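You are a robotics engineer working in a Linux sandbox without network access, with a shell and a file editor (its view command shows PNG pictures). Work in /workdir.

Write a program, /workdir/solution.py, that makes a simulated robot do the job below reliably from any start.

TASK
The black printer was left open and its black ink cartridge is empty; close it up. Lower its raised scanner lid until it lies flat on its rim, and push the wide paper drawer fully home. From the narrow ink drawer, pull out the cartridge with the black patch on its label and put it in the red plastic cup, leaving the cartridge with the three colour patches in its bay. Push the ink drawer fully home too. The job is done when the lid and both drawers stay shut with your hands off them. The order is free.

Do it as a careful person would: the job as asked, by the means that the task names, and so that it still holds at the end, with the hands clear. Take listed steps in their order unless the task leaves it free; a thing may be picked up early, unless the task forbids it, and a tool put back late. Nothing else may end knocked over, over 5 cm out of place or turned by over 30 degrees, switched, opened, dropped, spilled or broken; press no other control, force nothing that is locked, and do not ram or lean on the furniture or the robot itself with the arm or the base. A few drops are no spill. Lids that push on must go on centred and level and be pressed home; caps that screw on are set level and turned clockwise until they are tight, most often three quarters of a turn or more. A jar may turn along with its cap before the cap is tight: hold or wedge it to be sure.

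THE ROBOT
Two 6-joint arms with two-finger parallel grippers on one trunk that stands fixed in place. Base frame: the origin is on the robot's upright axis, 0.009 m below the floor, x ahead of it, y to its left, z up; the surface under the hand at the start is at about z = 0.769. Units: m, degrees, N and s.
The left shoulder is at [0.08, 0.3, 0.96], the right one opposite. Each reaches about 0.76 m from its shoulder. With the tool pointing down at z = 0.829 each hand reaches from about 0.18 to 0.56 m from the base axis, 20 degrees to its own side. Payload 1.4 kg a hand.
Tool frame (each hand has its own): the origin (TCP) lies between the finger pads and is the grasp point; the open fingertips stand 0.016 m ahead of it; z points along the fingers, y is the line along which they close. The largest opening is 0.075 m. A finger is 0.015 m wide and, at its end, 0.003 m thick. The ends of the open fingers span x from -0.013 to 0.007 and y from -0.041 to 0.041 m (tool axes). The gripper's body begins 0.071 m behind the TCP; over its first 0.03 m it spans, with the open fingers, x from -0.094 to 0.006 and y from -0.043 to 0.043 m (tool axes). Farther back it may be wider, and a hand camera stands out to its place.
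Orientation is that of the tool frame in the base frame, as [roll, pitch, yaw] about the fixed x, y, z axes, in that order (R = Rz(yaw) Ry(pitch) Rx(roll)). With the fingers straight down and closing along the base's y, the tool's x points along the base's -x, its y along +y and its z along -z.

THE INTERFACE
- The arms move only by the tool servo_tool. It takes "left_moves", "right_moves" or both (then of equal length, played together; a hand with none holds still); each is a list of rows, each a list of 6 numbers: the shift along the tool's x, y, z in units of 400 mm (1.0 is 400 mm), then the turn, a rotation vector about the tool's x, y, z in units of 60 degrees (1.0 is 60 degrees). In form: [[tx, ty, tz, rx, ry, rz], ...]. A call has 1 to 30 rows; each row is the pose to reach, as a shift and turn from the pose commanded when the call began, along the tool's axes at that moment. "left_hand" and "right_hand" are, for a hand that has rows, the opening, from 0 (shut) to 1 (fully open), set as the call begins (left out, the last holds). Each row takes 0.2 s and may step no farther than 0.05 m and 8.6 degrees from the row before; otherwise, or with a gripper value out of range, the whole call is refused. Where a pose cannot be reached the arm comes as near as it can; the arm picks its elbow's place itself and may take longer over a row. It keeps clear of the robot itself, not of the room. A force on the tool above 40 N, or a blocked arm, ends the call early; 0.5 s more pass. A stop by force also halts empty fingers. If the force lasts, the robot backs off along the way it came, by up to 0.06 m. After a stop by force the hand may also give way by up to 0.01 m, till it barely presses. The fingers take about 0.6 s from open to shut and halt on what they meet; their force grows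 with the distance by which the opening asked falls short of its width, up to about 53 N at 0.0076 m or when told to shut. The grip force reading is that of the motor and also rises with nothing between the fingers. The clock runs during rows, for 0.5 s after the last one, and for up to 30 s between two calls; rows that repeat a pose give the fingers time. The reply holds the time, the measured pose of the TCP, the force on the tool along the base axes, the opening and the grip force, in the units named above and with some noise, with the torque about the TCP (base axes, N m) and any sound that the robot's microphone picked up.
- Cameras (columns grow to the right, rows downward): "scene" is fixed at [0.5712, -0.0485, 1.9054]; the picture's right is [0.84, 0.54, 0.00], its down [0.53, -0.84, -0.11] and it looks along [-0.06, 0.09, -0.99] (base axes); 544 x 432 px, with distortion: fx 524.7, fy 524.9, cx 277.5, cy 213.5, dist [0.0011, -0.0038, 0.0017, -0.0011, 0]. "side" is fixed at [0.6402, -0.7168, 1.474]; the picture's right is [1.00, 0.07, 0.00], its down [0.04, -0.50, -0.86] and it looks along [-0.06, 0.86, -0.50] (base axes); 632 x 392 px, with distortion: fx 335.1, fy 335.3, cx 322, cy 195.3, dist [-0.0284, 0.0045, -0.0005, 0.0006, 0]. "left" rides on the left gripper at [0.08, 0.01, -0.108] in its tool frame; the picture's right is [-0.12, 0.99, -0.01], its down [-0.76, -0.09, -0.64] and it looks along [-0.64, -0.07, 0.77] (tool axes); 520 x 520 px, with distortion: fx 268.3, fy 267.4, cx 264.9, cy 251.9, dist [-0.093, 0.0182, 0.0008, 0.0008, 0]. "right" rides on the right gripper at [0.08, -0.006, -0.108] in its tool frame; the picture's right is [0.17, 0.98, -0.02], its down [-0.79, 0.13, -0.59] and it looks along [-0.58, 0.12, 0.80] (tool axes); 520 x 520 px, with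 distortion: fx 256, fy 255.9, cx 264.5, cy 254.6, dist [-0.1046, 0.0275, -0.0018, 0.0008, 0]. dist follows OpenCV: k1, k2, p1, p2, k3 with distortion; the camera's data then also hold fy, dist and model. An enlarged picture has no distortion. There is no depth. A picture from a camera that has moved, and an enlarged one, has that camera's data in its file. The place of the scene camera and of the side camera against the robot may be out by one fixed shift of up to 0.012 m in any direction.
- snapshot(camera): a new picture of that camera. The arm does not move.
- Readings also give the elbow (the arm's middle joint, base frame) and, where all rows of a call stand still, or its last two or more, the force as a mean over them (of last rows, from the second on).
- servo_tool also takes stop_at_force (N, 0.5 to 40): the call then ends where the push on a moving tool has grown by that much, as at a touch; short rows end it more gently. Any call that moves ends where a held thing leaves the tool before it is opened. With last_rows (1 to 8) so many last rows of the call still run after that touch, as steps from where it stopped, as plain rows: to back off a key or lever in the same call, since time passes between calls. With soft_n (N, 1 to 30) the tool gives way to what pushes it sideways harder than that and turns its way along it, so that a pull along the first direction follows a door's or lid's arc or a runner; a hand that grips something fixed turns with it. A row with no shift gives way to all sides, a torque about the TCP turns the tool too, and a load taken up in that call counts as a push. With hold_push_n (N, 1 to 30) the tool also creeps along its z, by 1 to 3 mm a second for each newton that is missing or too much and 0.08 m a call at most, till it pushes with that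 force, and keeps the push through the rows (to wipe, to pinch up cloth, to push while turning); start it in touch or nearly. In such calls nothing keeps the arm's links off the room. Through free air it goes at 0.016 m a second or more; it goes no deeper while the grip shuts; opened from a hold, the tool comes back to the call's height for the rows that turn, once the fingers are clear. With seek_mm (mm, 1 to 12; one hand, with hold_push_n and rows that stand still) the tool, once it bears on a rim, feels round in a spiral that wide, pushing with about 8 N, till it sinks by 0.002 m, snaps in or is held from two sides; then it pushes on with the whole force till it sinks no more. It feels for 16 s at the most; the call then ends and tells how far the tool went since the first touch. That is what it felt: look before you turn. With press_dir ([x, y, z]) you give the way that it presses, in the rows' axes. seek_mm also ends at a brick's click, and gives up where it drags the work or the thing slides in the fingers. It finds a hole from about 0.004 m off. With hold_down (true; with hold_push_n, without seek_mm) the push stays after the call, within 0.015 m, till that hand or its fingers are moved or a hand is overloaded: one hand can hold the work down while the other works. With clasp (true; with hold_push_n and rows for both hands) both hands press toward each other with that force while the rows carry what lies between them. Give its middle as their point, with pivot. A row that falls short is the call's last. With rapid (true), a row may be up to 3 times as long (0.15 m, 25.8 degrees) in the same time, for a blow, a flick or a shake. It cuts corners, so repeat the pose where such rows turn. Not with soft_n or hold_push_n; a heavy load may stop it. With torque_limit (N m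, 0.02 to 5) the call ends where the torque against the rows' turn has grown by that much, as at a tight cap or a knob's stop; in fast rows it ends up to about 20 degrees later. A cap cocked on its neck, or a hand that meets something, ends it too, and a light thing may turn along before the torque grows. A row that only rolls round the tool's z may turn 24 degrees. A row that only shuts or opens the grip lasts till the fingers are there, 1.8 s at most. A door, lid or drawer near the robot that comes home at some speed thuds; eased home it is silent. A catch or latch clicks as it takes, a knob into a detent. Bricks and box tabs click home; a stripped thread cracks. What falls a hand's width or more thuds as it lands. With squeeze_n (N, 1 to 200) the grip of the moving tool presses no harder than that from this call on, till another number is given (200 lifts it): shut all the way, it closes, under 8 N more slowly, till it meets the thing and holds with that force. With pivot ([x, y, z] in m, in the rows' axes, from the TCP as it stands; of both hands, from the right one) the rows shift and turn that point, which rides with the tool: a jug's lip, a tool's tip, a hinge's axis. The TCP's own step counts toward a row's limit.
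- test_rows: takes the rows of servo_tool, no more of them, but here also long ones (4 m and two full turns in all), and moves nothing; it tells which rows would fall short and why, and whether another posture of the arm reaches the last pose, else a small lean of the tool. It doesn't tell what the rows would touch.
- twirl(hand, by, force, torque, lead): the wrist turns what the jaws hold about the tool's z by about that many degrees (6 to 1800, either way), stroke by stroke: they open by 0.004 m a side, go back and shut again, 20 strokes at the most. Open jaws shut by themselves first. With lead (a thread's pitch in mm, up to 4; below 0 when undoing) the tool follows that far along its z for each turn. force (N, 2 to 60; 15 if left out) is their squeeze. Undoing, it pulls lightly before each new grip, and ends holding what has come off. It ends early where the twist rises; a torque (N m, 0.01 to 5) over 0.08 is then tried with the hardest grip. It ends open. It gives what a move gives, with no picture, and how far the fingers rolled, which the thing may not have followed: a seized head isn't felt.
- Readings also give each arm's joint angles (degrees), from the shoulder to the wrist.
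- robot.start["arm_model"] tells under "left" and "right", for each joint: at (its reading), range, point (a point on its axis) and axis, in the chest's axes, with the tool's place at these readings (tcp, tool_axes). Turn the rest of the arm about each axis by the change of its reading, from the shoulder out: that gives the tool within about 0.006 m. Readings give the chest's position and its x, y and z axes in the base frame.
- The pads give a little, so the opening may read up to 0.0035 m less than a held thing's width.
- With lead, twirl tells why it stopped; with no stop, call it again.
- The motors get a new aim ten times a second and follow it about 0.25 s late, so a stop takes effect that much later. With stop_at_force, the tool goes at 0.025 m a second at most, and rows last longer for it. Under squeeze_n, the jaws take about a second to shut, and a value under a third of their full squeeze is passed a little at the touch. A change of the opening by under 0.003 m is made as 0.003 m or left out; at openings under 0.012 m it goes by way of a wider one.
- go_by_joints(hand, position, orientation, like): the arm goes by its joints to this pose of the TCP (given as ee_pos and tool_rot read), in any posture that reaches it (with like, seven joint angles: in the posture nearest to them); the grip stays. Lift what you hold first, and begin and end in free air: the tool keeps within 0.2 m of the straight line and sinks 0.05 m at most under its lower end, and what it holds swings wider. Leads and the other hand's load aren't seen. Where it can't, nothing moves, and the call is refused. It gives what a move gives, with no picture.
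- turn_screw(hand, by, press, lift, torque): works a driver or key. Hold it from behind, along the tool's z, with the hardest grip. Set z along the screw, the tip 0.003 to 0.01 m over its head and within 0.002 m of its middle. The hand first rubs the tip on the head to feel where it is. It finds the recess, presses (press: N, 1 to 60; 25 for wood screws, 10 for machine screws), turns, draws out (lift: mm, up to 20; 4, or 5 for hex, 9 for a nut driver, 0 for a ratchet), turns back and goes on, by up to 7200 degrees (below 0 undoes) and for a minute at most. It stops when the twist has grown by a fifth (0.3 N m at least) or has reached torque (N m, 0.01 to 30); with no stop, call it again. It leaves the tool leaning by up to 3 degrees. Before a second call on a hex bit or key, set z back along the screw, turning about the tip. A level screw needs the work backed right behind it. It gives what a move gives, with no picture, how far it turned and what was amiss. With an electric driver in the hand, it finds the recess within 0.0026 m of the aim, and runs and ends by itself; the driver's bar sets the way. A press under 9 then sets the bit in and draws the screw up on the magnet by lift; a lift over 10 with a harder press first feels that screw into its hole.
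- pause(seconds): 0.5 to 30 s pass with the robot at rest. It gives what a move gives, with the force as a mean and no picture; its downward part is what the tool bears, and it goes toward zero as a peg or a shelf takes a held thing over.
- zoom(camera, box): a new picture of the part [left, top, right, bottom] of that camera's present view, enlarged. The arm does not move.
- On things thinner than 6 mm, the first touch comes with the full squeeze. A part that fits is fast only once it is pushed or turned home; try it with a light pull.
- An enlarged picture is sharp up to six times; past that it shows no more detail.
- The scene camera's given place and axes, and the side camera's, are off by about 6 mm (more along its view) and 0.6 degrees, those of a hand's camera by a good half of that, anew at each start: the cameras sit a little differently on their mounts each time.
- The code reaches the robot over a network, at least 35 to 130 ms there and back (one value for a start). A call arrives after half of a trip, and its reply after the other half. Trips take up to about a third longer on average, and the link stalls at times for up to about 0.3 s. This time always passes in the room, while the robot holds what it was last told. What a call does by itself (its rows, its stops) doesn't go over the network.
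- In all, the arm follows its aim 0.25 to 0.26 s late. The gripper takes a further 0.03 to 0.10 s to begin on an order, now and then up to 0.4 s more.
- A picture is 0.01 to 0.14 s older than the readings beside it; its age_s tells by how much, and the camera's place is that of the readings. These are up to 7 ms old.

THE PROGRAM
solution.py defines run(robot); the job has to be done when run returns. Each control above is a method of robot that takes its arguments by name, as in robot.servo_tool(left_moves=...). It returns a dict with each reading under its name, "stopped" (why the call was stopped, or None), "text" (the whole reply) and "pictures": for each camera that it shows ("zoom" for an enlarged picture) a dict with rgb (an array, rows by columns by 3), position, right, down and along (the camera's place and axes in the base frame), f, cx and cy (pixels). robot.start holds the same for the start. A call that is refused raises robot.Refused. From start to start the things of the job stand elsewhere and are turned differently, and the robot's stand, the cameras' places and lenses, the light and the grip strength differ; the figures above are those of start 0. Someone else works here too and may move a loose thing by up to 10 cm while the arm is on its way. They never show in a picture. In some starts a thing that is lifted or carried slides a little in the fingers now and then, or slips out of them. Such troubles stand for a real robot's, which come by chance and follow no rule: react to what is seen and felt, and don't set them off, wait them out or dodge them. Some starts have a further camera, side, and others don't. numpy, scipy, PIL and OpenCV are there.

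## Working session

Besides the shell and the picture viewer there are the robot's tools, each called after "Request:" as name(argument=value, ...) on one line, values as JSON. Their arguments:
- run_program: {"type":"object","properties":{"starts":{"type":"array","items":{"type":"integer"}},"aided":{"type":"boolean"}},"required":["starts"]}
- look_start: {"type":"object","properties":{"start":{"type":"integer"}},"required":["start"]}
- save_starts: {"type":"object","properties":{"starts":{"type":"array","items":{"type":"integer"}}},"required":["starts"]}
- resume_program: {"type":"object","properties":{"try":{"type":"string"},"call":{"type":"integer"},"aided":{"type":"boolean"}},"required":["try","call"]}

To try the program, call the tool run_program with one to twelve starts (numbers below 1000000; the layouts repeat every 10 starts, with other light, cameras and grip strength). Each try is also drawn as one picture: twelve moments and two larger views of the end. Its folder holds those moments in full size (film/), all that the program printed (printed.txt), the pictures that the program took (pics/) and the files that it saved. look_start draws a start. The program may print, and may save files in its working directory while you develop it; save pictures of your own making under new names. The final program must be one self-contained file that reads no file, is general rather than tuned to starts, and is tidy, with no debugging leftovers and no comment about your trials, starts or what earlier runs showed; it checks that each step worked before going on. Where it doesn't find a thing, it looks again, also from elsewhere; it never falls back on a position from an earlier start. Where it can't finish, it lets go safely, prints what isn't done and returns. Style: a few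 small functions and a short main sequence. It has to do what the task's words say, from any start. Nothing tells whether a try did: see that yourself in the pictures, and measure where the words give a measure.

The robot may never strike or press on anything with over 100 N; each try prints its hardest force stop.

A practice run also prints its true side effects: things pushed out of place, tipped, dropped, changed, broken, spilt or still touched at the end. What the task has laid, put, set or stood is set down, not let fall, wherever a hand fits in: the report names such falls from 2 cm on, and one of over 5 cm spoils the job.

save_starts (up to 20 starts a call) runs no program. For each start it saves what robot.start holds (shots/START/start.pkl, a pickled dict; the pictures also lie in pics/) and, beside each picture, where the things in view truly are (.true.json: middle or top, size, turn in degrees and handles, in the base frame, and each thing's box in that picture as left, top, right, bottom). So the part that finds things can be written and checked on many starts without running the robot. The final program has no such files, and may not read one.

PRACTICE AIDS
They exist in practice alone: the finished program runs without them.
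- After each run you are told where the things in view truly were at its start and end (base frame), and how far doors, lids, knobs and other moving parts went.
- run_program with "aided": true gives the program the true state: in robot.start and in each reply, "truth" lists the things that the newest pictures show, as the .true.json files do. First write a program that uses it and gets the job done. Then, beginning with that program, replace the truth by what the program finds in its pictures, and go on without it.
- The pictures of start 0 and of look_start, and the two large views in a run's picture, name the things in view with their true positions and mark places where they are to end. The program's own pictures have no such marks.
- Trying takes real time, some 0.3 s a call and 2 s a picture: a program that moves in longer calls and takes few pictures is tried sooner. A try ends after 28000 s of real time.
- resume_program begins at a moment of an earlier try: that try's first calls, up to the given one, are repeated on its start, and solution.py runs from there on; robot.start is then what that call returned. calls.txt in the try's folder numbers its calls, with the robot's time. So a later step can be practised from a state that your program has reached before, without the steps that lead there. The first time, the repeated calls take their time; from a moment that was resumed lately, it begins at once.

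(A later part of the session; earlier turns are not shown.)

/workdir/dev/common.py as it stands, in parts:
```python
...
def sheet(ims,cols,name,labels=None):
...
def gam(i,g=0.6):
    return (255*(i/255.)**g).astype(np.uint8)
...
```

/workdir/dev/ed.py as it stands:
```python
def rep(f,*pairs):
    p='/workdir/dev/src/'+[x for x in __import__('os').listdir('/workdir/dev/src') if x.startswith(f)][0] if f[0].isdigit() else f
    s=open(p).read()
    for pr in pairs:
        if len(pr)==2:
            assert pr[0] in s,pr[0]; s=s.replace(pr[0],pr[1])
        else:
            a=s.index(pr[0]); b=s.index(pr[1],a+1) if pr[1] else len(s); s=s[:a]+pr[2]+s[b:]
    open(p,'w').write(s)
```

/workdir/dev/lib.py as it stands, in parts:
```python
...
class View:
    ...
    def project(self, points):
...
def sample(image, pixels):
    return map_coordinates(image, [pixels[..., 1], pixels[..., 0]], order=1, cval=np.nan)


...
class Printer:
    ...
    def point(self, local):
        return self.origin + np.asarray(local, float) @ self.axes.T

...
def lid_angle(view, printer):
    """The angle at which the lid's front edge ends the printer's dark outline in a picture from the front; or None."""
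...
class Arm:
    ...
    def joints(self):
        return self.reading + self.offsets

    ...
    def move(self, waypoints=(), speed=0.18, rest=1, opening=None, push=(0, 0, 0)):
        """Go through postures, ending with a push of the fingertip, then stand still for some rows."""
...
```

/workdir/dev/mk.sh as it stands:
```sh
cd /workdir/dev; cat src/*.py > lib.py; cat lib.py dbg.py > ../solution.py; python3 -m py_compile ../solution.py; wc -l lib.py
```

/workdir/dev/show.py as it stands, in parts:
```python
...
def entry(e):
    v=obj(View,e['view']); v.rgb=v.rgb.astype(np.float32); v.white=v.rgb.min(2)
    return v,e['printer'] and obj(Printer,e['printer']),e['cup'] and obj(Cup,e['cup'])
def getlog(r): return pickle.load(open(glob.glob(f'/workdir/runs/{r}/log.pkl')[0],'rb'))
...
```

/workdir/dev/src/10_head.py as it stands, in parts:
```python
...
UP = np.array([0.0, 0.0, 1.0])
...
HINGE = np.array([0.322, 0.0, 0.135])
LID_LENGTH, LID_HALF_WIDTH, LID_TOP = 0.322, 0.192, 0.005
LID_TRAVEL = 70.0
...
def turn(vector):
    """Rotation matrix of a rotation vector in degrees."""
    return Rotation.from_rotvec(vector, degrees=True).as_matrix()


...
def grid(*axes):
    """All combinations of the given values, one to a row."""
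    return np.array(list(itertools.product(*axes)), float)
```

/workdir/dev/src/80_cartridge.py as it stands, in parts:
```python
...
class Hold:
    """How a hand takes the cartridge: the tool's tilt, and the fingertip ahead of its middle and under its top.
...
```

```bash
cd /workdir/dev && cat src/60* src/70* src/90*; echo ------; cat dbg.py; echo -----; cat drops.py; echo ----; cat summ.py; cat t22.py; cat show.py; cat f.sh g.sh
```

```text
# ---------------------------------------------------------------- taking stock

PRINTER_FRONT = grid((-0.11, 0.01), (-0.2, 0.13), (0.02, 0.11))


def park_and_calibrate(arm):
    """Draw the arm back, and find its camera's place from the fingers against a bright background."""
    if not arm.parked():
        arm.move([inverse(arm.base, arm.pose()[0] + (-0.02, 0, 0.08), tool_axes(0, 5))], rest=0)
    for swing, raised in ((0, 20), (0, 45), (25, 35), (-25, 35)):
        arm.move([LOOKOUT + (swing, 0, 0, -raised, 0, 0)], rest=3)
        shift = camera_shift(arm.view(), *arm.pose(), arm.opening)
        if shift is not None:
            arm.mount = shift
            break
    arm.move([PARK], opening=GRASP_OPENING)


def overviews(room):
    """Pictures of the desk from the fixed cameras and then, if more are asked for, from the idle hands."""
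    yield from ((camera, room.view(camera)) for camera in room.cameras)
    for arm in filter(Arm.parked, room.arms):
        for swing in (0, 35, -35):
            arm.move([LOOKOUT + (swing, 0, 0, 0, 0, 0)], rest=3)
            yield arm.side, room.view(arm.side)
        arm.move([PARK])


def fit_printer(view, printer):
    """Measure a roughly placed printer in an enlarged picture; tells whether it fits."""
    slack, ahead = (0.01, 0.01, 0.01, 0.02), printer.axes[:, 0]
    printer.origin, printer.axes, printer.ink, printer.paper, _ = fit_front(
        view, printer, printer.origin, printer.axes, slack, (0.01, 0.006, 0.003))
    printer.black_bay, printer.patch_ends = read_labels(view, printer)
    fits = []
    for more in np.arange(0.06, 0.105, 0.004) - printer.ink:
        guess = printer.with_gap("ink", printer.ink + more).with_gap("paper", printer.paper + more)
        fits.append(fit_front(view, guess, printer.origin + more * ahead, printer.axes, slack, (0.003, 0.001)))
    printer.origin, printer.axes, printer.ink, printer.paper, met = max(fits, key=lambda fit: sum(fit[-1]))
    return min(met) > 0.5


def find_printer(room):
    for camera, view in overviews(room):
        with contextlib.suppress(Trouble):
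            printer = printer_in(view)
            if fit_printer(room.view(camera, view.box(printer.point(PRINTER_FRONT))), printer):
                return printer
    raise Trouble("the printer is not found")


def cup_views(room):
    """The cup as each fixed view shows it, with the enlarged picture."""
    desk_z = room.printer.origin[2]
    for camera, view in overviews(room):
        cup = cup_in(view, desk_z)
        if cup:
            view = room.view(camera, view.box(Cup(cup.foot, 2).edges()[:, 0]))
            yield cup_in(view, desk_z) or cup, view
    raise Trouble("the cup is not seen")


def find_cup(room):
    return next(cup_views(room))[0]


def cup_is_filled(room):
    park(room)
    for room.cup, view in cup_views(room):
        filled = is_filled(view, room.cup)
        if filled is not None:
            return filled


def bay_is_filled(room):
    """Whether the black cartridge stands in its bay, at any height. Measures the ink drawer anew."""
    printer = room.printer
    view = room.from_above(printer.point(PRINTER_FRONT))
    *_, ink, _, met = fit_front(view, printer, printer.origin, printer.axes, (0.001, 0.01, 0.01, 0.01), (0.01, 0.005, 0.002))
    printer.ink = ink if min(met[0], met[2]) > 0.5 else INK_TRAVEL
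    guesses = printer.point(printer.label() + np.outer((0, 0.012, 0.024, 0.036), UP))
    return label_near(view, np.vstack(printer.label_edges(printer.black_bay)), guesses, printer.axes) is not None


def find_fallen(room):
    """Spot, heading and size of the cartridge where it lies on the desk."""
    printer = room.printer

    def free(spots):
        u, v, _ = np.moveaxis(printer.local(spots), -1, 0)
        return ((u < -printer.ink - 0.01) | (abs(v) > 0.195)) & (spots[..., 0] > 0.19)

    for camera in room.cameras:
        fallen = fallen_in(room.view(camera), room.before[camera], printer.point((-0.1, -0.3, 0)), free)
        if fallen:
            return fallen
    raise Trouble("the fallen cartridge is not found")


def sight_printer(room, arm):
    """Learn from the hand's picture of the printer where the hand truly is."""
    printer, view = room.printer, arm.view()
    origin, axes = (printer.origin, printer.axes) if arm.sightings else printer_near(view, printer)
    slack = (0.05, 1.5 if arm.sightings else 10, 0.001, 0.001)
    origin, axes, ink, _, met = fit_front(view, printer, origin, axes, slack, (0.009, 0.005, 0.003) * 3 + (0.001,))
    if min(met[1:3]) < 0.45 or max(met[0], met[3]) < 0.45:
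        raise Trouble(f"the {arm.side} hand does not see the printer")
    printer.ink = ink
    place, tool = arm.pose()
    arm.learn(printer.point((place - origin) @ axes), printer.axes @ axes.T @ tool)


def plan_look(room, arm, target, aside=0, tilt=25):
    """Cost and posture in which the hand's camera sees a point clear of the fingers."""
    yaw = heading(room.printer.axes[:, 0]) + aside

    def posture(x):
        axes = tool_axes(yaw + x[..., 0], tilt + x[..., 1], x[..., 2])
        return inverse(arm.base, target - axes @ HAND_CAMERA - x[..., 3:] * (axes @ CLEAR_SIGHT), axes)

    def cost(x):
        unusual = np.sum(((x - (0, 0, 0, 0.24)) / (90, 40, 60, 0.2)) ** 2, axis=1)
        return 4 * room.strain(arm, posture(x), hand_balls(arm.opening, tips=True) + (0, 0, 0, 0.01)) + unusual

    least, best = plan(cost, (-45, -15, -20, 0.21), (45, 20, 20, 0.34))
    return least, posture(best)


def looks(room, arms, target, tilt=25):
    """Bring the arms in turn to postures that see a point of the printer from several sides."""
    for arm, aside in itertools.product(arms, (0, 25, -25)):
        cost, posture = plan_look(room, arm, room.printer.point(target), aside, tilt)
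        if cost < 1.5:
            travel(room, arm, posture, rest=3)
            yield arm


def take_stock(room):
    """Find the printer and the cup, and let each arm that gets near enough see the printer, to learn its errors."""
    for arm in room.arms:
        park_and_calibrate(arm)
    room.before = {camera: room.view(camera) for camera in room.cameras}
    room.printer = find_printer(room)
    room.cup = find_cup(room)
    for arm in looks(room, room.arms, room.printer.label(-0.11)):
        with contextlib.suppress(Trouble):
            sight_printer(room, arm)
    if not room.able_arms():
        raise Trouble("neither hand sees the printer")


def find_lid(room):
    for arm in looks(room, room.able_arms()[::-1], (-0.04, 0, 0.26), tilt=100):
        angle = lid_angle(arm.view(), room.printer)
        if angle is not None:
            return angle
    raise Trouble("the lid's edge is not seen")


# ---------------------------------------------------------------- shutting the lid and drawers

LEAD_IN = {"ink": 0.022, "paper": 0.018, "lid": 0.03}
MOST_PUSH = 30


def push_posture(printer, base, part, x, gap):
    """The posture that pushes a part at a gap; x holds v, the tool's angles at home and their change till open."""
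    angles = x[..., 1:4] + np.clip(gap / max(printer.gap(part), 0.05), 0, 1) * x[..., 4:7]
    axes = tool_axes(heading(printer.axes[:, 0]) + angles[..., 0], angles[..., 1], angles[..., 2])
    return reach_for(base, printer.push_spot(part, x[..., 0], gap)[0], axes)


def plan_push(room, arm, part, strip):
    """Cost and parameters of the easiest way for an arm to shut a part with its closed fingers."""
    printer, full = room.printer, room.printer.gap(part)
    way = printer.push_spot(part, 0, 0)[1]
    ahead = 0.02 if part == "lid" else 0.005  # the pushed part itself may come this much nearer

    def cost(x):
        strains = []
        for gap in (full + LEAD_IN[part], full, full / 2, 0):
            joints = push_posture(printer, arm.base, part, x, gap)
            state = printer.with_gap(part, np.clip(gap - ahead, 0, full))
            strains.append(strain(state, room.cup, arm.base, joints, hand_balls(0)))
        pressing = give(arm.base, joints, 20 * way)
        return (np.max(strains, axis=0) + np.maximum(3 - joint_room(joints + pressing), 0) / 20
                + np.sum((pressing / 70) ** 2, axis=1) + np.sum((x[:, 4:] / 130) ** 2, axis=1) + (x[:, 3] / 600) ** 2)

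    return plan(cost, (strip[0], -60, 10, -140, -30, -35, -35), (strip[1], 60, 75, 140, 30, 35, 35))


def press_home(printer, arm, part, x):
    """Follow a part with the fingertip, pushing as hard as it resists, until it clicks.

    Gives the gap left and the last force.
    """
    gaps = np.arange(-0.04, printer.gap(part) + 0.08, 0.01)
    spots, ways = map(np.array, zip(*(printer.push_spot(part, x[0], gap) for gap in gaps)))
    asked, force = printer.gap(part) + LEAD_IN[part], 0.0
    for _ in range(80):
        gap = np.interp(0, np.sum((arm.tip() - spots) * ways, axis=1), gaps)
        arm.clicked &= gap < 0.02
        if arm.clicked or force == MOST_PUSH or gap < -0.015:
            break
        way = printer.push_spot(part, 0, gap)[1]
        softness = (fingertip(arm.base, arm.joints() + give(arm.base, arm.joints(), way)) - arm.tip()) @ way
        force = np.clip(force + np.clip(0.8 * (gap - asked) / softness, -10, 2.5), 0, MOST_PUSH)
        near_an_end = gap < 0.035 or gap > printer.gap(part) - 0.01
        asked = gap - (0.007 if near_an_end else 0.018)
        arm.move([push_posture(printer, arm.base, part, x, asked)], 0.02 if near_an_end else 0.05, push=force * way)
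    return gap, force


def shut(room, part):
    """Push "ink", "paper" or "lid" home and back off."""
    if part == "ink" and bay_is_filled(room):
        raise Trouble("the black cartridge is still in its bay")
    if part == "lid":
        room.printer.lid = find_lid(room)
    room.cup = cup_in(room.view("scene"), room.printer.origin[2]) or room.cup
    options = [(*plan_push(room, arm, part, strip), arm) for arm in room.able_arms() for strip in PUSH_STRIPS_V[part]]
    cost, x, arm = min(options, key=lambda option: option[0])
    if cost > 1.6:
        raise Trouble("no arm reaches it")
    printer = room.printer
    travel(room, arm, push_posture(printer, arm.base, part, x, printer.gap(part) + LEAD_IN[part]), speed=0.12, opening=0)
    arm.settle(0.002)
    gap, force = press_home(printer, arm, part, x)
    home = arm.clicked or (gap < 0.003 and force > 15)
    if home or gap > 0:
        room.printer = printer.with_gap(part, 0 if home else gap)
    arm.move([push_posture(printer, arm.base, part, x, gap + back) for back in (0, 0.035)], 0.06)
    if not home:
        raise Trouble("it did not click home")


# ---------------------------------------------------------------- the job

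def attempt(room, step, *details, tries=3):
    """Do a step; after trouble, back off and try again. Tells whether it worked."""
    for _ in range(tries):
        try:
            step(room, *details)
            return True
        except Trouble as trouble:
            print(step.__name__.replace("_", " "), *details, "-", trouble)
            back_off(room)
    return False


def run(robot):
    room = Room(robot)
    ready = attempt(room, take_stock)
    in_cup = ready and attempt(room, move_cartridge, tries=5)
    hands_free = ready and (not room.carrier() or attempt(room, set_down))
    done = {"black cartridge in the cup": in_cup,
            "ink drawer shut": in_cup and attempt(room, shut, "ink"),
            "paper drawer shut": hands_free and attempt(room, shut, "paper"),
            "lid shut": hands_free and attempt(room, shut, "lid"),
            "hands clear": not ready or attempt(room, park)}
    missing = [name for name, worked in done.items() if not worked]
    print("Not done: " + ", ".join(missing) if missing else "The printer is closed up and the cartridge is in the cup.")
------


import pickle as _pk, contextlib as _cl, sys as _sys, time as _time, traceback as _tb
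np.set_printoptions(precision=4,suppress=True,linewidth=200)
LOG=[]; _S={'T':{},'room':None,'n':0}
def truth_printer(T):
    l=T['printer scanner lid']; h=np.array(T['printer paper drawer']['handles'][0]); o=np.array(l['pivot'])
    Q=turn(UP*heading(o-h)); pr=Printer(o-Q@HINGE,Q,T['printer ink drawer']['now'],T['printer paper drawer']['now']); pr.lid=l['now']
    return pr
def _f(v,k=1,d=1): return '['+' '.join('%.*f'%(d,x*k) for x in np.ravel(v))+']'
def _log(*a): print(*a,file=_S['out'],flush=True)
class _Spy:
    def __init__(s,r): s.r=r; s.start=r.start; s.Refused=r.Refused; s.note(r.start)
    def note(s,rep):
        for t in rep.get('truth') or []: _S['T'][t['name']]=t
        if 'left_ft_force' in rep: _S['rep']=rep
        for l in rep['text'].split('\n'):
            if 'heard' in l: _log('   ',l)
        if rep.get('stopped') or 'out of reach' in rep['text']: _log('   STOP',rep.get('stopped'),[l for l in rep['text'].split('\n') if not l.startswith(('left_','right_','chest','clock'))])
    def __getattr__(s,n):
        def f(**k):
            rep=getattr(s.r,n)(**k); _S['n']+=1; s.note(rep); return rep
        return f
def _wrap(owner,name,after):
    g=getattr(owner,name) if owner else globals()[name]
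    def f(*a,**k):
        who=_sys._getframe(1).f_code.co_name
        if who in('slide','travel','from_above'): who=_sys._getframe(2).f_code.co_name+'/'+who
        r=g(*a,**k); after(who,r,*a,**k); return r
    setattr(owner,name,f) if owner else globals().__setitem__(name,f)
def _mv(who,r,arm,*a,**k):
    pr=_S['room'].printer; T=_S['T']; s='%d %s %s'%(_S['n'],arm.side[0],who)
    if pr: s+=' tip%s err%s'%(_f(pr.local(arm.tip()),1e3),_f((arm.tip()-fingertip(arm.base,arm.goal))@pr.axes,1e3))
    s+=' dq%s op%.1f'%(_f(arm.aim-arm.reading-arm.give,1,2),arm.opening*1e3)
    if 'push' in k: s+=' F%.1f'%np.linalg.norm(k['push'])
    if pr: s+=' ft'+_f(np.array(_S['rep'][arm.side+'_ft_force'])@pr.axes,1,0)
    if T:
        tp=_S.setdefault('tp',truth_printer(T)); c=T['black ink cartridge']
        t=' | i%.1f p%.1f l%.1f c%s t%s cup%s pr%s'%(T['printer ink drawer']['now']*1e3,T['printer paper drawer']['now']*1e3,T['printer scanner lid']['now'],_f(tp.local(np.array(c['centre'])),1e3,0),c.get('tilt'),_f(tp.local(np.array(T['plastic cup']['centre'])),1e3,0),_f(truth_printer(T).origin-tp.origin,1e3,0))
        if t!=_S.get('t'): s+=t
        _S['t']=t
    _log(s)
def _vw(who,v,o,*a,**k):
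    v2=copy.copy(v); v2.white=None; v2.rgb=v.rgb.round().astype(np.uint8); room=_S['room']
    LOG.append(dict(who=who,view=v2.__dict__,n=_S['n'],printer=room.printer and copy.deepcopy(room.printer.__dict__),cup=room.cup and dict(room.cup.__dict__),T=copy.deepcopy(_S['T']),pose=o.pose() if isinstance(o,Arm) else None,opening=getattr(o,'opening',None),cam=getattr(o,'side',None) or a[0]))
    _log('  view',len(LOG)-1,who,LOG[-1]['cam'])
_wrap(Arm,'move',_mv); _wrap(Arm,'view',_vw); _wrap(Room,'view',_vw)
_learn=Arm.learn
def _l(arm,place,axes,*a,**k):
    p,R=arm.pose(); r=_learn(arm,place,axes,*a,**k); Q=_S['room'].printer.axes
    _log('  learn surprise',_f((place-p)@Q,1e3),_f(turn_vector(axes@R.T)@Q),'offs',_f(arm.offsets),'shift',_f(arm.base-ARM_BASES[arm.side],1e3,0)); return r
Arm.learn=_l
_wrap(None,'fit_front',lambda w,r,*a,**k:_log('  fit',_f(r[2:4],1e3),_f(r[4],1,2)))
_wrap(None,'camera_shift',lambda w,r,*a,**k:_log('  mount',r is not None and _f(r,1e3)))
_wrap(None,'lid_angle',lambda w,r,*a,**k:_log('  lid',r))
_wrap(None,'cup_in',lambda w,r,*a,**k:_log('  cup',r and (_f(_S['room'].printer.local(r.foot),1e3),round(r.size,3))))
_wrap(None,'plan',lambda w,r,*a,**k:_log('  plan',w,'%.2f'%r[0],_f(r[1],1,2)))
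_wrap(Room,'__init__',lambda w,r,room,*a:_S.__setitem__('room',room))
_run=run
def run(robot):
    _S['out']=open('out.txt','w'); t=_time.process_time()
    try: _run(_Spy(robot))
    except Exception: _log(_tb.format_exc()); print('CRASH',_tb.format_exc()[-300:])
    _log('cpu',_time.process_time()-t); _pk.dump(LOG,open('log.pkl','wb'))
_wrap(None,'seen_from_above',lambda w,r,*a,**k:_log('  above',r is not None and _f(r@_S['room'].printer.axes,1e3)))
-----

_put=put_in_cup; _D=[0]
def put_in_cup(room,arm):
    pr=room.printer; k=_D[0]; _D[0]+=1
    if k>=1: return _put(room,arm)
    rng=np.random.default_rng(int(pr.origin[0]*1e6)+k)
    while True:
        p=pr.point((rng.uniform(-0.16,-0.06),rng.uniform(-0.42,-0.25),0))
        if np.linalg.norm(p-room.cup.foot)>0.1: break
    _,*ang=plan_release(room,arm,arm.hold,p+0.04*UP)
    tip,ax=arm.hold.pose(p+0.09*UP,*ang)
    if k==0: ax=turn(turn(ang[0]*UP)[:,0]*42)@ax
    travel(room,arm,reach_for(arm.base,tip,ax))
    arm.move(opening=0.05,rest=4); arm.move(opening=0,rest=3)
    _put(room,arm)
_wrap(None,'find_fallen',lambda w,r,room:_log('  fallen',_f(room.printer.local(r[0]),1e3),round(r[1]),r[2],{k:_S['T']['black ink cartridge'][k] for k in('yaw','tilt')}))
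_wrap(None,'is_filled',lambda w,r,*a:_log('  filled',r))
_wrap(None,'bay_is_filled',lambda w,r,*a:_log('  bay',r))
----
import sys,glob,re
for d in sorted(glob.glob(f'/workdir/runs/{sys.argv[1]}_*'),key=lambda d:int(d.split('start')[1])):
    L=open(d+'/out.txt').read().split('\n'); print('==',d.split('/')[-1],open(d+'/printed.txt').read().strip()[-200:] if glob.glob(d+'/printed.txt') else '')
    c=None; last=None; o=[]; cups=[]; F=[]
    for i,l in enumerate(L):
        m=re.search(r' c\[([^]]*)\] t(\d+) cup\[([^]]*)\]',l)
        if m:
            c=[float(x) for x in m[1].split()]+[float(m[2])]; k=[int(x) for x in m[3].split()]
            if not cups or max(abs(a-b) for a,b in zip(k,cups[-1][1]))>2: cups.append((l.split()[0],k))
        t=re.search(r'tip\[([^]]*)\] err\[([^]]*)\].* op([-\d.]+)',l)
        if t and c and re.search('pull|put|pick|hover|lower',l) and float(t[3])<26:
            tip=[float(x) for x in t[1].split()]; r=[round(c[j]-tip[j]) for j in range(3)]+[round(c[3]),round(float(t[3]))]
            if not last or max(abs(a-b) for a,b in zip(r,last))>4: o.append(f"{l.split()[0]}{l.split()[1]} {l.split()[2][:4]} z{c[2]:.0f}{r}"); last=r
        if 'heard' in l:
            n=L[i+1]; f=re.search(r' F([\d.]+)',n); t=re.search(r'tip\[([^]]*)\]',n); F.append(l.split(':')[1]+(' F'+f[1] if f else '')+(' [%d %d %d]'%tuple(round(float(x)) for x in t[1].split()) if t else ''))
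        if 'STOP' in l or 'cup None' in l or 'mount False' in l or 'Error' in l: print('  ',l[:150])
    if o: print('  ',' '.join(o).replace(', ',' '),'| cup',' '.join(f'{n}{k}' for n,k in cups).replace(',',''))
    print('  ',*F)
from show import *
L=getlog(sys.argv[1]); E=[e for e in L if e['who'] in sys.argv[2:]]
sheet([draw(e,500/max(e['view']['rgb'].shape),False) for e in E],4,'a.png',[e['who'] for e in E])
from common import *
from lib import *
import sys
def obj(c,d): o=c.__new__(c); o.__dict__.update(d); return o
def entry(e):
    v=obj(View,e['view']); v.rgb=v.rgb.astype(np.float32); v.white=v.rgb.min(2)
    return v,e['printer'] and obj(Printer,e['printer']),e['cup'] and obj(Cup,e['cup'])
def getlog(r): return pickle.load(open(glob.glob(f'/workdir/runs/{r}/log.pkl')[0],'rb'))
def draw(e,k=1.25,over=True):
    v,pr,cup=entry(e); im=cv2.resize(gam(v.rgb,0.7),None,fx=k,fy=k,interpolation=cv2.INTER_CUBIC); pts=[]
    if pr and over:
        for P,d in zip(pr.edges(),(0,pr.ink,pr.ink,pr.paper)): pts+=list(pr.point(P[:,0]-[d,0,0]))
    if cup and over: pts+=list(cup.edges()[:,0])
    if pts:
      for u,w in (v.project(np.array(pts))+0.5)*k-0.5: cv2.circle(im,(int(round(u)),int(round(w))),0,(0,255,0),-1)
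    return im
if __name__=='__main__':
    ims=[];lab=[]
    for a in sys.argv[1:]:
        if '_' in a: L=getlog(a); r=a
        else: ims.append(draw(L[int(a)],1.25 if len(sys.argv)<6 else 0.9)); lab.append(r[9:]+':'+a)
    sheet(ims,3 if len(ims)<7 else 4,'a.png',lab)
sed -E 's/ dq\[[^]]*\]//; s/pull_cartridge/pull/; s/put_in_cup/put/; s/ pr\[-?0 -?0 -?0\]//; s/np.float64//'
sh f.sh | sed -E 's/ ft\[[^]]*\]//; s/ i[-0-9.]+ p[-0-9.]+ l[-0-9.]+//; s/lower_and_let_go/low/; s/hover_over_cup/hover/'
```

```bash
cd /workdir/dev && cp -r src src_v19 && cat > e.py <<'EOF'
from ed import rep
rep('80',
("""        hold = Hold(tilt, 0, 0.015, size[[1, 0, 2]] if quarter % 2 else size)
""",
"""        ahead = np.sign(10 - tilt) * 0.012 * (size[2] == min(size))  # toward the end that will be swung up
        hold = Hold(tilt, ahead, 0.015, size[[1, 0, 2]] if quarter % 2 else size)
"""),
("cost += 60 * hold.size[1]","cost += 200 * hold.size[1]"),
("""    arm.move([arm.joints()], opening=arm.opening + 0.01, rest=3)
    arm.hold = None
""",
"""    width = arm.opening
    arm.move([arm.joints()], opening=width + 0.009, rest=3)
    arm.hold = None
    if arm.opening < width + 0.006:  # the fingers are wedged in the cup and would lift it
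        arm.move(opening=arm.opening - 0.003, rest=3)
"""),
("spot + 0.05 * UP, *angles), rest=2)\n        check","spot + 0.054 * UP, *angles), rest=2)\n        check"),
)
rep('70',("home = arm.clicked or (gap < 0.003 and force > 15)","home = arm.clicked or (-0.006 < gap < 0.003 and force > 15)"))
EOF
python3 e.py; grep -h -B1 -A3 "lower_and_let_go" ../runs/019_start12/out.txt | sh g.sh | tail -30 | cut -c1-170; grep -h "lower_and_let_go" ../runs/014_start18/out.txt | sh g.sh | cut -c1-170
```

```text
  cup ('[-213.7 -431.8 -6.2]', (1.01))
70 r low/slide tip[-213.4 -428.2 90.1] err[-1.3 -1.7 -3.1] op51.1 | c[-209 -433 96] t1 cup[-208 -425 34]
71 r low/slide tip[-213.1 -428.3 79.5] err[-1.1 -1.7 -3.7] op51.1 | c[-208 -433 85] t1 cup[-208 -425 34]
72 r low/slide tip[-214.2 -428.0 69.8] err[-2.1 -1.4 -3.4] op51.1 | c[-209 -433 75] t1 cup[-208 -426 34]
73 r low/slide tip[-213.8 -428.4 61.1] err[-1.7 -1.8 -3.2] op51.1 | c[-209 -433 67] t1 cup[-207 -428 34]
74 r low/slide tip[-211.0 -425.4 58.8] err[1.0 1.1 2.6] op51.1 | c[-205 -431 65] t1 cup[-205 -428 34]
75 r low tip[-211.1 -424.2 60.3] err[-0.0 1.2 1.5] op54.4 | c[-206 -429 55] t5 cup[-207 -428 35]
76 r low/slide tip[-213.2 -427.1 117.1] err[-1.1 -0.6 0.8] op54.8 | c[-209 -433 112] t4 cup[-211 -433 92]
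77 r park/travel tip[-279.2 -514.0 341.8] err[-2.8 0.7 -0.2] op54.8 | c[-287 -511 334] t13 cup[-291 -511 314]
  view 23 <genexpr> scene
  cup None
47 l low/slide tip[-191.4 -334.4 110.2] err[-1.7 1.5 -2.1] op21.1 | c[-189 -333 98] t1 cup[-188 -333 34]
48 l low/slide tip[-191.9 -334.8 99.6] err[-2.2 1.1 -2.8] op21.1 | c[-189 -333 87] t1 cup[-188 -333 34]
49 l low/slide tip[-192.2 -333.2 88.0] err[-2.5 2.8 -4.3] op21.1 | c[-189 -332 76] t1 cup[-188 -333 34]
50 l low/slide tip[-191.9 -334.4 80.5] err[-2.1 1.5 -2.8] op21.1 | c[-189 -333 69] t1 cup[-188 -333 34]
51 l low/slide tip[-191.8 -333.9 73.3] err[-2.1 2.0 -2.1] op21.1 | c[-189 -333 61] t1 cup[-189 -332 34]
52 l low tip[-193.8 -332.4 71.7] err[-2.0 1.5 -1.6] op33.2 | c[-189 -332 57] t1 cup[-189 -332 34]
53 l low/slide tip[-190.6 -335.2 135.8] err[-0.9 0.8 0.5] op33.2
```

```bash
cd /workdir/dev && cat common.py | head -60; ls ../runs | tr '\n' ' '; grep -l "find_lid" ../runs/*/out.txt
```

```text
import pickle, json, glob, os, numpy as np, cv2
from PIL import Image
def load(s):
    st=pickle.load(open(f'/workdir/shots/{s}/start.pkl','rb'))
    T={}
    for f in glob.glob(f'/workdir/shots/{s}/pics/*.true.json'):
        for t in json.load(open(f))['things']:
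            T.setdefault(t['name'],t)
    return st,T
def sheet(ims,cols,name,labels=None):
    h=max(i.shape[0] for i in ims); w=max(i.shape[1] for i in ims)
    rows=(len(ims)+cols-1)//cols
    S=np.zeros((rows*h,cols*w,3),np.uint8)
    for k,i in enumerate(ims):
        if i.ndim==2: i=np.dstack([i]*3)
        i=np.ascontiguousarray(i).copy()
        if labels: cv2.putText(i,str(labels[k]),(5,20),0,0.7,(255,255,0),2)
        S[k//cols*h:k//cols*h+i.shape[0],k%cols*w:k%cols*w+i.shape[1]]=i
    Image.fromarray(S).save('/workdir/tmp/'+name)
def gam(i,g=0.6):
    return (255*(i/255.)**g).astype(np.uint8)
from scipy.spatial.transform import Rotation as Rot
np.set_printoptions(precision=4,suppress=True,linewidth=170)
def proj(p,P):
    R=np.array([p['right'],p['down'],p['along']]); q=(np.asarray(P,float).reshape(-1,3)-p['position'])@R.T
    x,y=q[:,0]/q[:,2],q[:,1]/q[:,2]
    if 'dist' in p:
        k1,k2,p1,p2,k3=p['dist']; r=x*x+y*y; s=1+k1*r+k2*r*r
        x,y=x*s+2*p1*x*y+p2*(r+2*x*x),y*s+p1*(r+2*y*y)+2*p2*x*y
    return np.c_[x*p['f']+p['cx'],y*p.get('fy',p['f'])+p['cy']]
def rect(p,o,a,b,ra,rb,res,grid=0.01,g=0.6):
    A=np.arange(ra[0],ra[1],res);B=np.arange(rb[0],rb[1],res)
    P=np.array(o)+A[None,:,None]*np.array(a)+B[:,None,None]*np.array(b)
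    uv=proj(p,P).reshape(len(B),len(A),2).astype(np.float32)
    im=gam(cv2.remap(p['rgb'],uv[...,0],uv[...,1],cv2.INTER_CUBIC),g).copy()
    if grid:
        ov=im.copy()
        for t in np.arange(np.ceil(ra[0]/grid),ra[1]/grid):
            x=int(round((t*grid-ra[0])/res)); cv2.line(ov,(x,0),(x,len(B)),(0,255,0),1)
        for t in np.arange(np.ceil(rb[0]/grid),rb[1]/grid):
            y=int(round((t*grid-rb[0])/res)); cv2.line(ov,(0,y),(len(A),y),(0,255,0),1)
        im=cv2.addWeighted(im,0.8,ov,0.2,0)
        for t in np.arange(np.ceil(ra[0]/grid),ra[1]/grid):
            if t%2==0: cv2.putText(im,'%d'%round(t*grid*1000),(int((t*grid-ra[0])/res)-10,10),0,0.35,(255,255,0),1)
        for t in np.arange(np.ceil(rb[0]/grid),rb[1]/grid):
            if t%2==0: cv2.putText(im,'%d'%round(t*grid*1000),(0,int((t*grid-rb[0])/res)+4),0,0.35,(255,255,0),1)
    return im
def pic(f):
    p=json.load(open(f[:-4]+'.json')); p={k:(np.array(v) if isinstance(v,list) else v) for k,v in p.items()}; p['rgb']=np.array(Image.open(f).convert('RGB')); return p
def frame(T):
    l=T['printer scanner lid']; h=np.array(T['printer paper drawer']['handles'][0]); o=np.array(l['pivot'])
    yaw=np.degrees(np.arctan2(o[1]-h[1],o[0]-h[0])); o=o-[0,0,0.135]
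    return o,yaw,Rot.from_euler('z',yaw,degrees=True).as_matrix()
002_start12 002_start4 002_start9 003_start14 004_start14 005_start1 006_start21 006_start25 006_start33 007_start1 008_start1 009_start0 009_start5 009_start9 010_start10 010_start11 010_start12 010_start13 010_start14 010_start16 010_start17 010_start18 010_start9 011_start9 012_start9 013_start10 013_start11 013_start12 013_start13 013_start14 013_start16 013_start17 013_start18 014_start18 015_start12 015_start18 016_start12 017_start12 018_start12 019_start12 019_start20 ../runs/014_start18/out.txt
../runs/016_start12/out.txt
../runs/017_start12/out.txt
../runs/018_start12/out.txt
../runs/019_start12/out.txt
../runs/019_start20/out.txt
```

```bash
cd /workdir/dev && python3 - <<'EOF'
from ed import rep
rep('80',("arm.move(opening=arm.opening - 0.003, rest=3)","arm.move(opening=width + 0.002, rest=3)"))
EOF
sh mk.sh; cat > t25.py <<'EOF'
from show import *
ims=[];lab=[]
for r in sys.argv[1:]:
  for d in sorted(glob.glob(f'/workdir/runs/{r}')):
    for e in getlog(d.split('/')[-1]):
        if e['who']!='find_lid': continue
        v,pr,cup=entry(e)
        angles = np.arange(-3, LID_TRAVEL + 3, 0.5)
        edge = grid((-LID_LENGTH,), np.linspace(-0.17, 0.17, 35), (LID_TOP,))
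        px=v.project(pr.point(HINGE + edge @ turn(np.outer(-angles, (0, 1, 0)))))
        level = sample(np.log(v.white + 15), px)
        rise = np.nan_to_num(np.tanh(level[6:] - level[:-6]))
        score = rise.sum(axis=1) / np.maximum(np.count_nonzero(rise, axis=1), 15)
        pk=[(angles[i+4],round(score[i],2),round(float(np.exp(np.nanmedian(level[i]))-15))) for i in range(len(score)) if score[i]>0.2 and score[i]==score[max(i-5,0):i+6].max()]
        T=e['T'].get('printer scanner lid',{}).get('now')
        print(d[-11:],T,lid_angle(v,pr),[(float(a),float(b),c) for a,b,c in pk])
        im=gam(v.rgb,0.7).copy()
        for a in range(6,len(angles),20):
            for u,w in px[a]: cv2.circle(im,(int(u),int(w)),0,(0,255,0),-1)
        ims.append(im); lab.append(d[-11:])
sheet(ims[:12],3 if len(ims)<7 else 4,'a.png',lab)
EOF
python3 t25.py '01[4-9]_*' 2>&1 | grep -v Warn
```

```text
1297 lib.py
014_start18 33.9 33.5 [(1.0, 0.35, 37), (9.0, 0.29, 2), (33.5, 0.97, 4)]
016_start12 29.8 29.0 [(-1.0, 0.22, 97), (6.0, 0.37, 3), (29.0, 0.96, 8)]
017_start12 29.8 29.0 [(-1.0, 0.3, 47), (6.0, 0.34, 4), (29.0, 0.96, 6)]
018_start12 29.7 29.0 [(-1.0, 0.34, 60), (5.5, 0.31, 3), (29.0, 0.96, 7)]
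019_start12 29.7 -1.0 [(-1.0, 0.49, 55), (5.0, 0.36, 2), (29.0, 0.48, 6)]
019_start20 27.6 27.5 [(27.5, 0.97, 5)]
```

View /workdir/tmp/a.png

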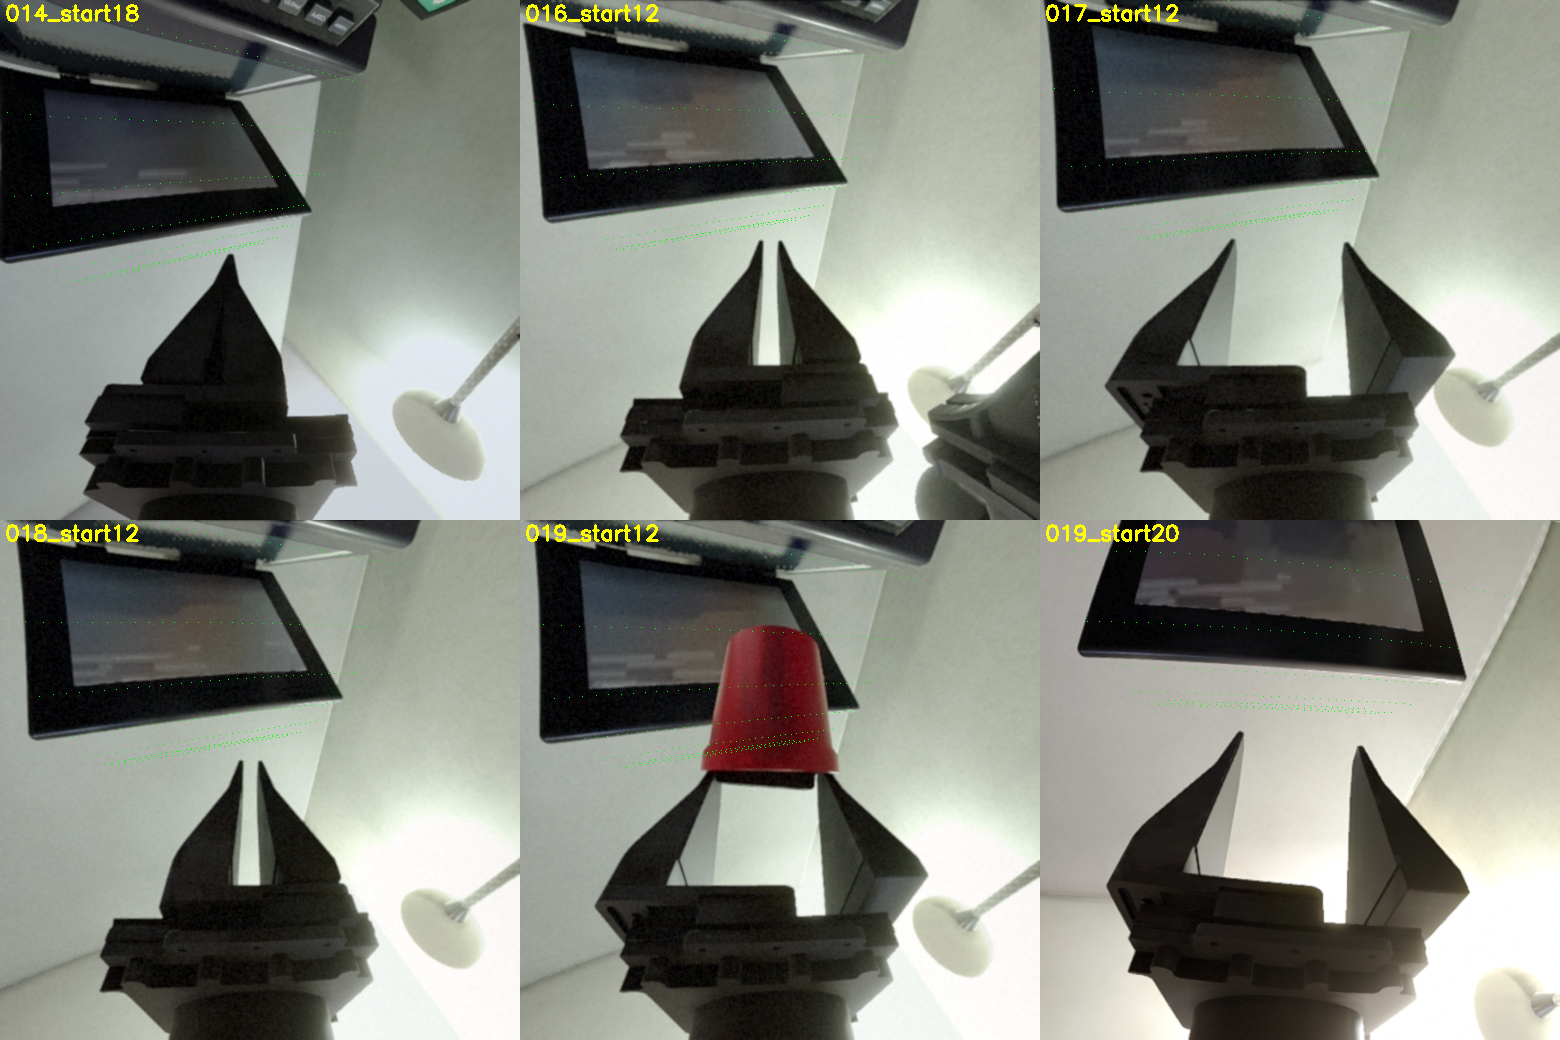

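```bash
cd /workdir/dev && python3 - <<'EOF'
from ed import rep
rep('20',("""    return angles[score.argmax() + 4] if score.max() > 0.4 else None
""","""    clear = np.flatnonzero(score > max(0.4, 0.7 * score.max()))
    return angles[clear[-1] + 2] if len(clear) else None
"""))
EOF
sh mk.sh; python3 t25.py '01[4-9]_*' 2>&1 | grep start; awk 'length>120{print FILENAME": "FNR": "length}' lib.py; python3 -m pyflakes lib.py 2>&1 | head
```

```text
1298 lib.py
014_start18 33.9 34.0 [(1.0, 0.35, 37), (9.0, 0.29, 2), (33.5, 0.97, 4)]
016_start12 29.8 29.0 [(-1.0, 0.22, 97), (6.0, 0.37, 3), (29.0, 0.96, 8)]
017_start12 29.8 29.5 [(-1.0, 0.3, 47), (6.0, 0.34, 4), (29.0, 0.96, 6)]
018_start12 29.7 29.0 [(-1.0, 0.34, 60), (5.5, 0.31, 3), (29.0, 0.96, 7)]
019_start12 29.7 29.0 [(-1.0, 0.49, 55), (5.0, 0.36, 2), (29.0, 0.48, 6)]
019_start20 27.6 28.0 [(27.5, 0.97, 5)]
lib.py: 276: 122
lib.py: 342: 123
lib.py: 908: 125
lib.py: 1055: 121
lib.py: 1098: 122
python3.13: No module named pyflakes
```

Request:
run_program(starts=[24], aided=true)

```text
start 24: the program ran to its end; ended at 209 s after 136 calls; force stops 0; side effects: none; picture: runs/020_start24/film.png
truly, at the start (base frame, m): printer scanner lid middle [0.815, 0.096, 0.97], turned to 30.0 degrees (shut 0.0, open 70.0); printer paper drawer middle [0.694, 0.107, 0.763], slid to 0.08 (shut 0.0, open 0.29); black ink cartridge middle [0.582, -0.025, 0.796], turned -95.0 degrees; plastic cup middle [0.469, -0.156, 0.787], turned -142.0 degrees; printer ink drawer middle [0.585, -0.04, 0.785], slid to 0.0929 (shut 0.0, open 0.1); printer power key middle [0.623, 0.226, 0.86], slid to -0.0 (shut 0.0, open 0.003); power adapter middle [0.457, 0.397, 0.673], turned 133.0 degrees; printer copy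 key middle [0.621, 0.198, 0.86], slid to -0.0 (shut 0.0, open 0.003); printer photo key middle [0.618, 0.17, 0.86], slid to -0.0 (shut 0.0, open 0.003); printer scan key middle [0.615, 0.143, 0.86], slid to -0.0 (shut 0.0, open 0.003); printer test page key middle [0.613, 0.115, 0.86], slid to -0.0 (shut 0.0, open 0.003); printer head clean key middle [0.61, 0.087, 0.86], slid to -0.0 (shut 0.0, open 0.003); black tape roll middle [0.57, 0.458, 0.676], turned -4.0 degrees; colour ink cartridge middle [0.579, -0.055, 0.796], turned -95.0 degrees; perforated monitor riser middle [0.714, -0.394, 0.808], turned -78.0 degrees; statement envelope middle [0.69, -0.405, 0.754], turned -105.0 degrees
truly, at the end (base frame, m): printer scanner lid middle [0.793, 0.098, 0.889], turned to -0.0 degrees (shut 0.0, open 70.0); printer paper drawer middle [0.774, 0.1, 0.763], slid to 0.0 (shut 0.0, open 0.29); black ink cartridge middle [0.464, -0.153, 0.81], turned -145.0 degrees; plastic cup middle [0.464, -0.153, 0.787], turned -140.0 degrees; printer ink drawer middle [0.677, -0.049, 0.785], slid to 0.0 (shut 0.0, open 0.1)
truly, parts that move: printer scanner lid turns from 0 (shut) to 70 (open) degrees: 30 at the start, -0 to 30 on the way, -0 at the end; printer paper drawer slides from 0 (shut) to 290 (open) mm: 80 at the start, -0 to 80 on the way, 0 at the end; printer ink drawer slides from 0 (shut) to 100 (open) mm: 92.9 at the start, -0 to 99 on the way, 0 at the end; printer power key slides from 0 (shut) to 3 (open) mm: -0 at the start, -0 to -0 on the way, -0 at the end; printer copy key slides from 0 (shut) to 3 (open) mm: -0 at the start, -0 to -0 on the way, -0 at the end; printer photo key slides from 0 (shut) to 3 (open) mm: -0 at the start, -0 to -0 on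 the way, -0 at the end; printer scan key slides from 0 (shut) to 3 (open) mm: -0 at the start, -0 to -0 on the way, -0 at the end; printer test page key slides from 0 (shut) to 3 (open) mm: -0 at the start, -0 to -0 on the way, -0 at the end
The printer is closed up and the cartridge is in the cup.
```

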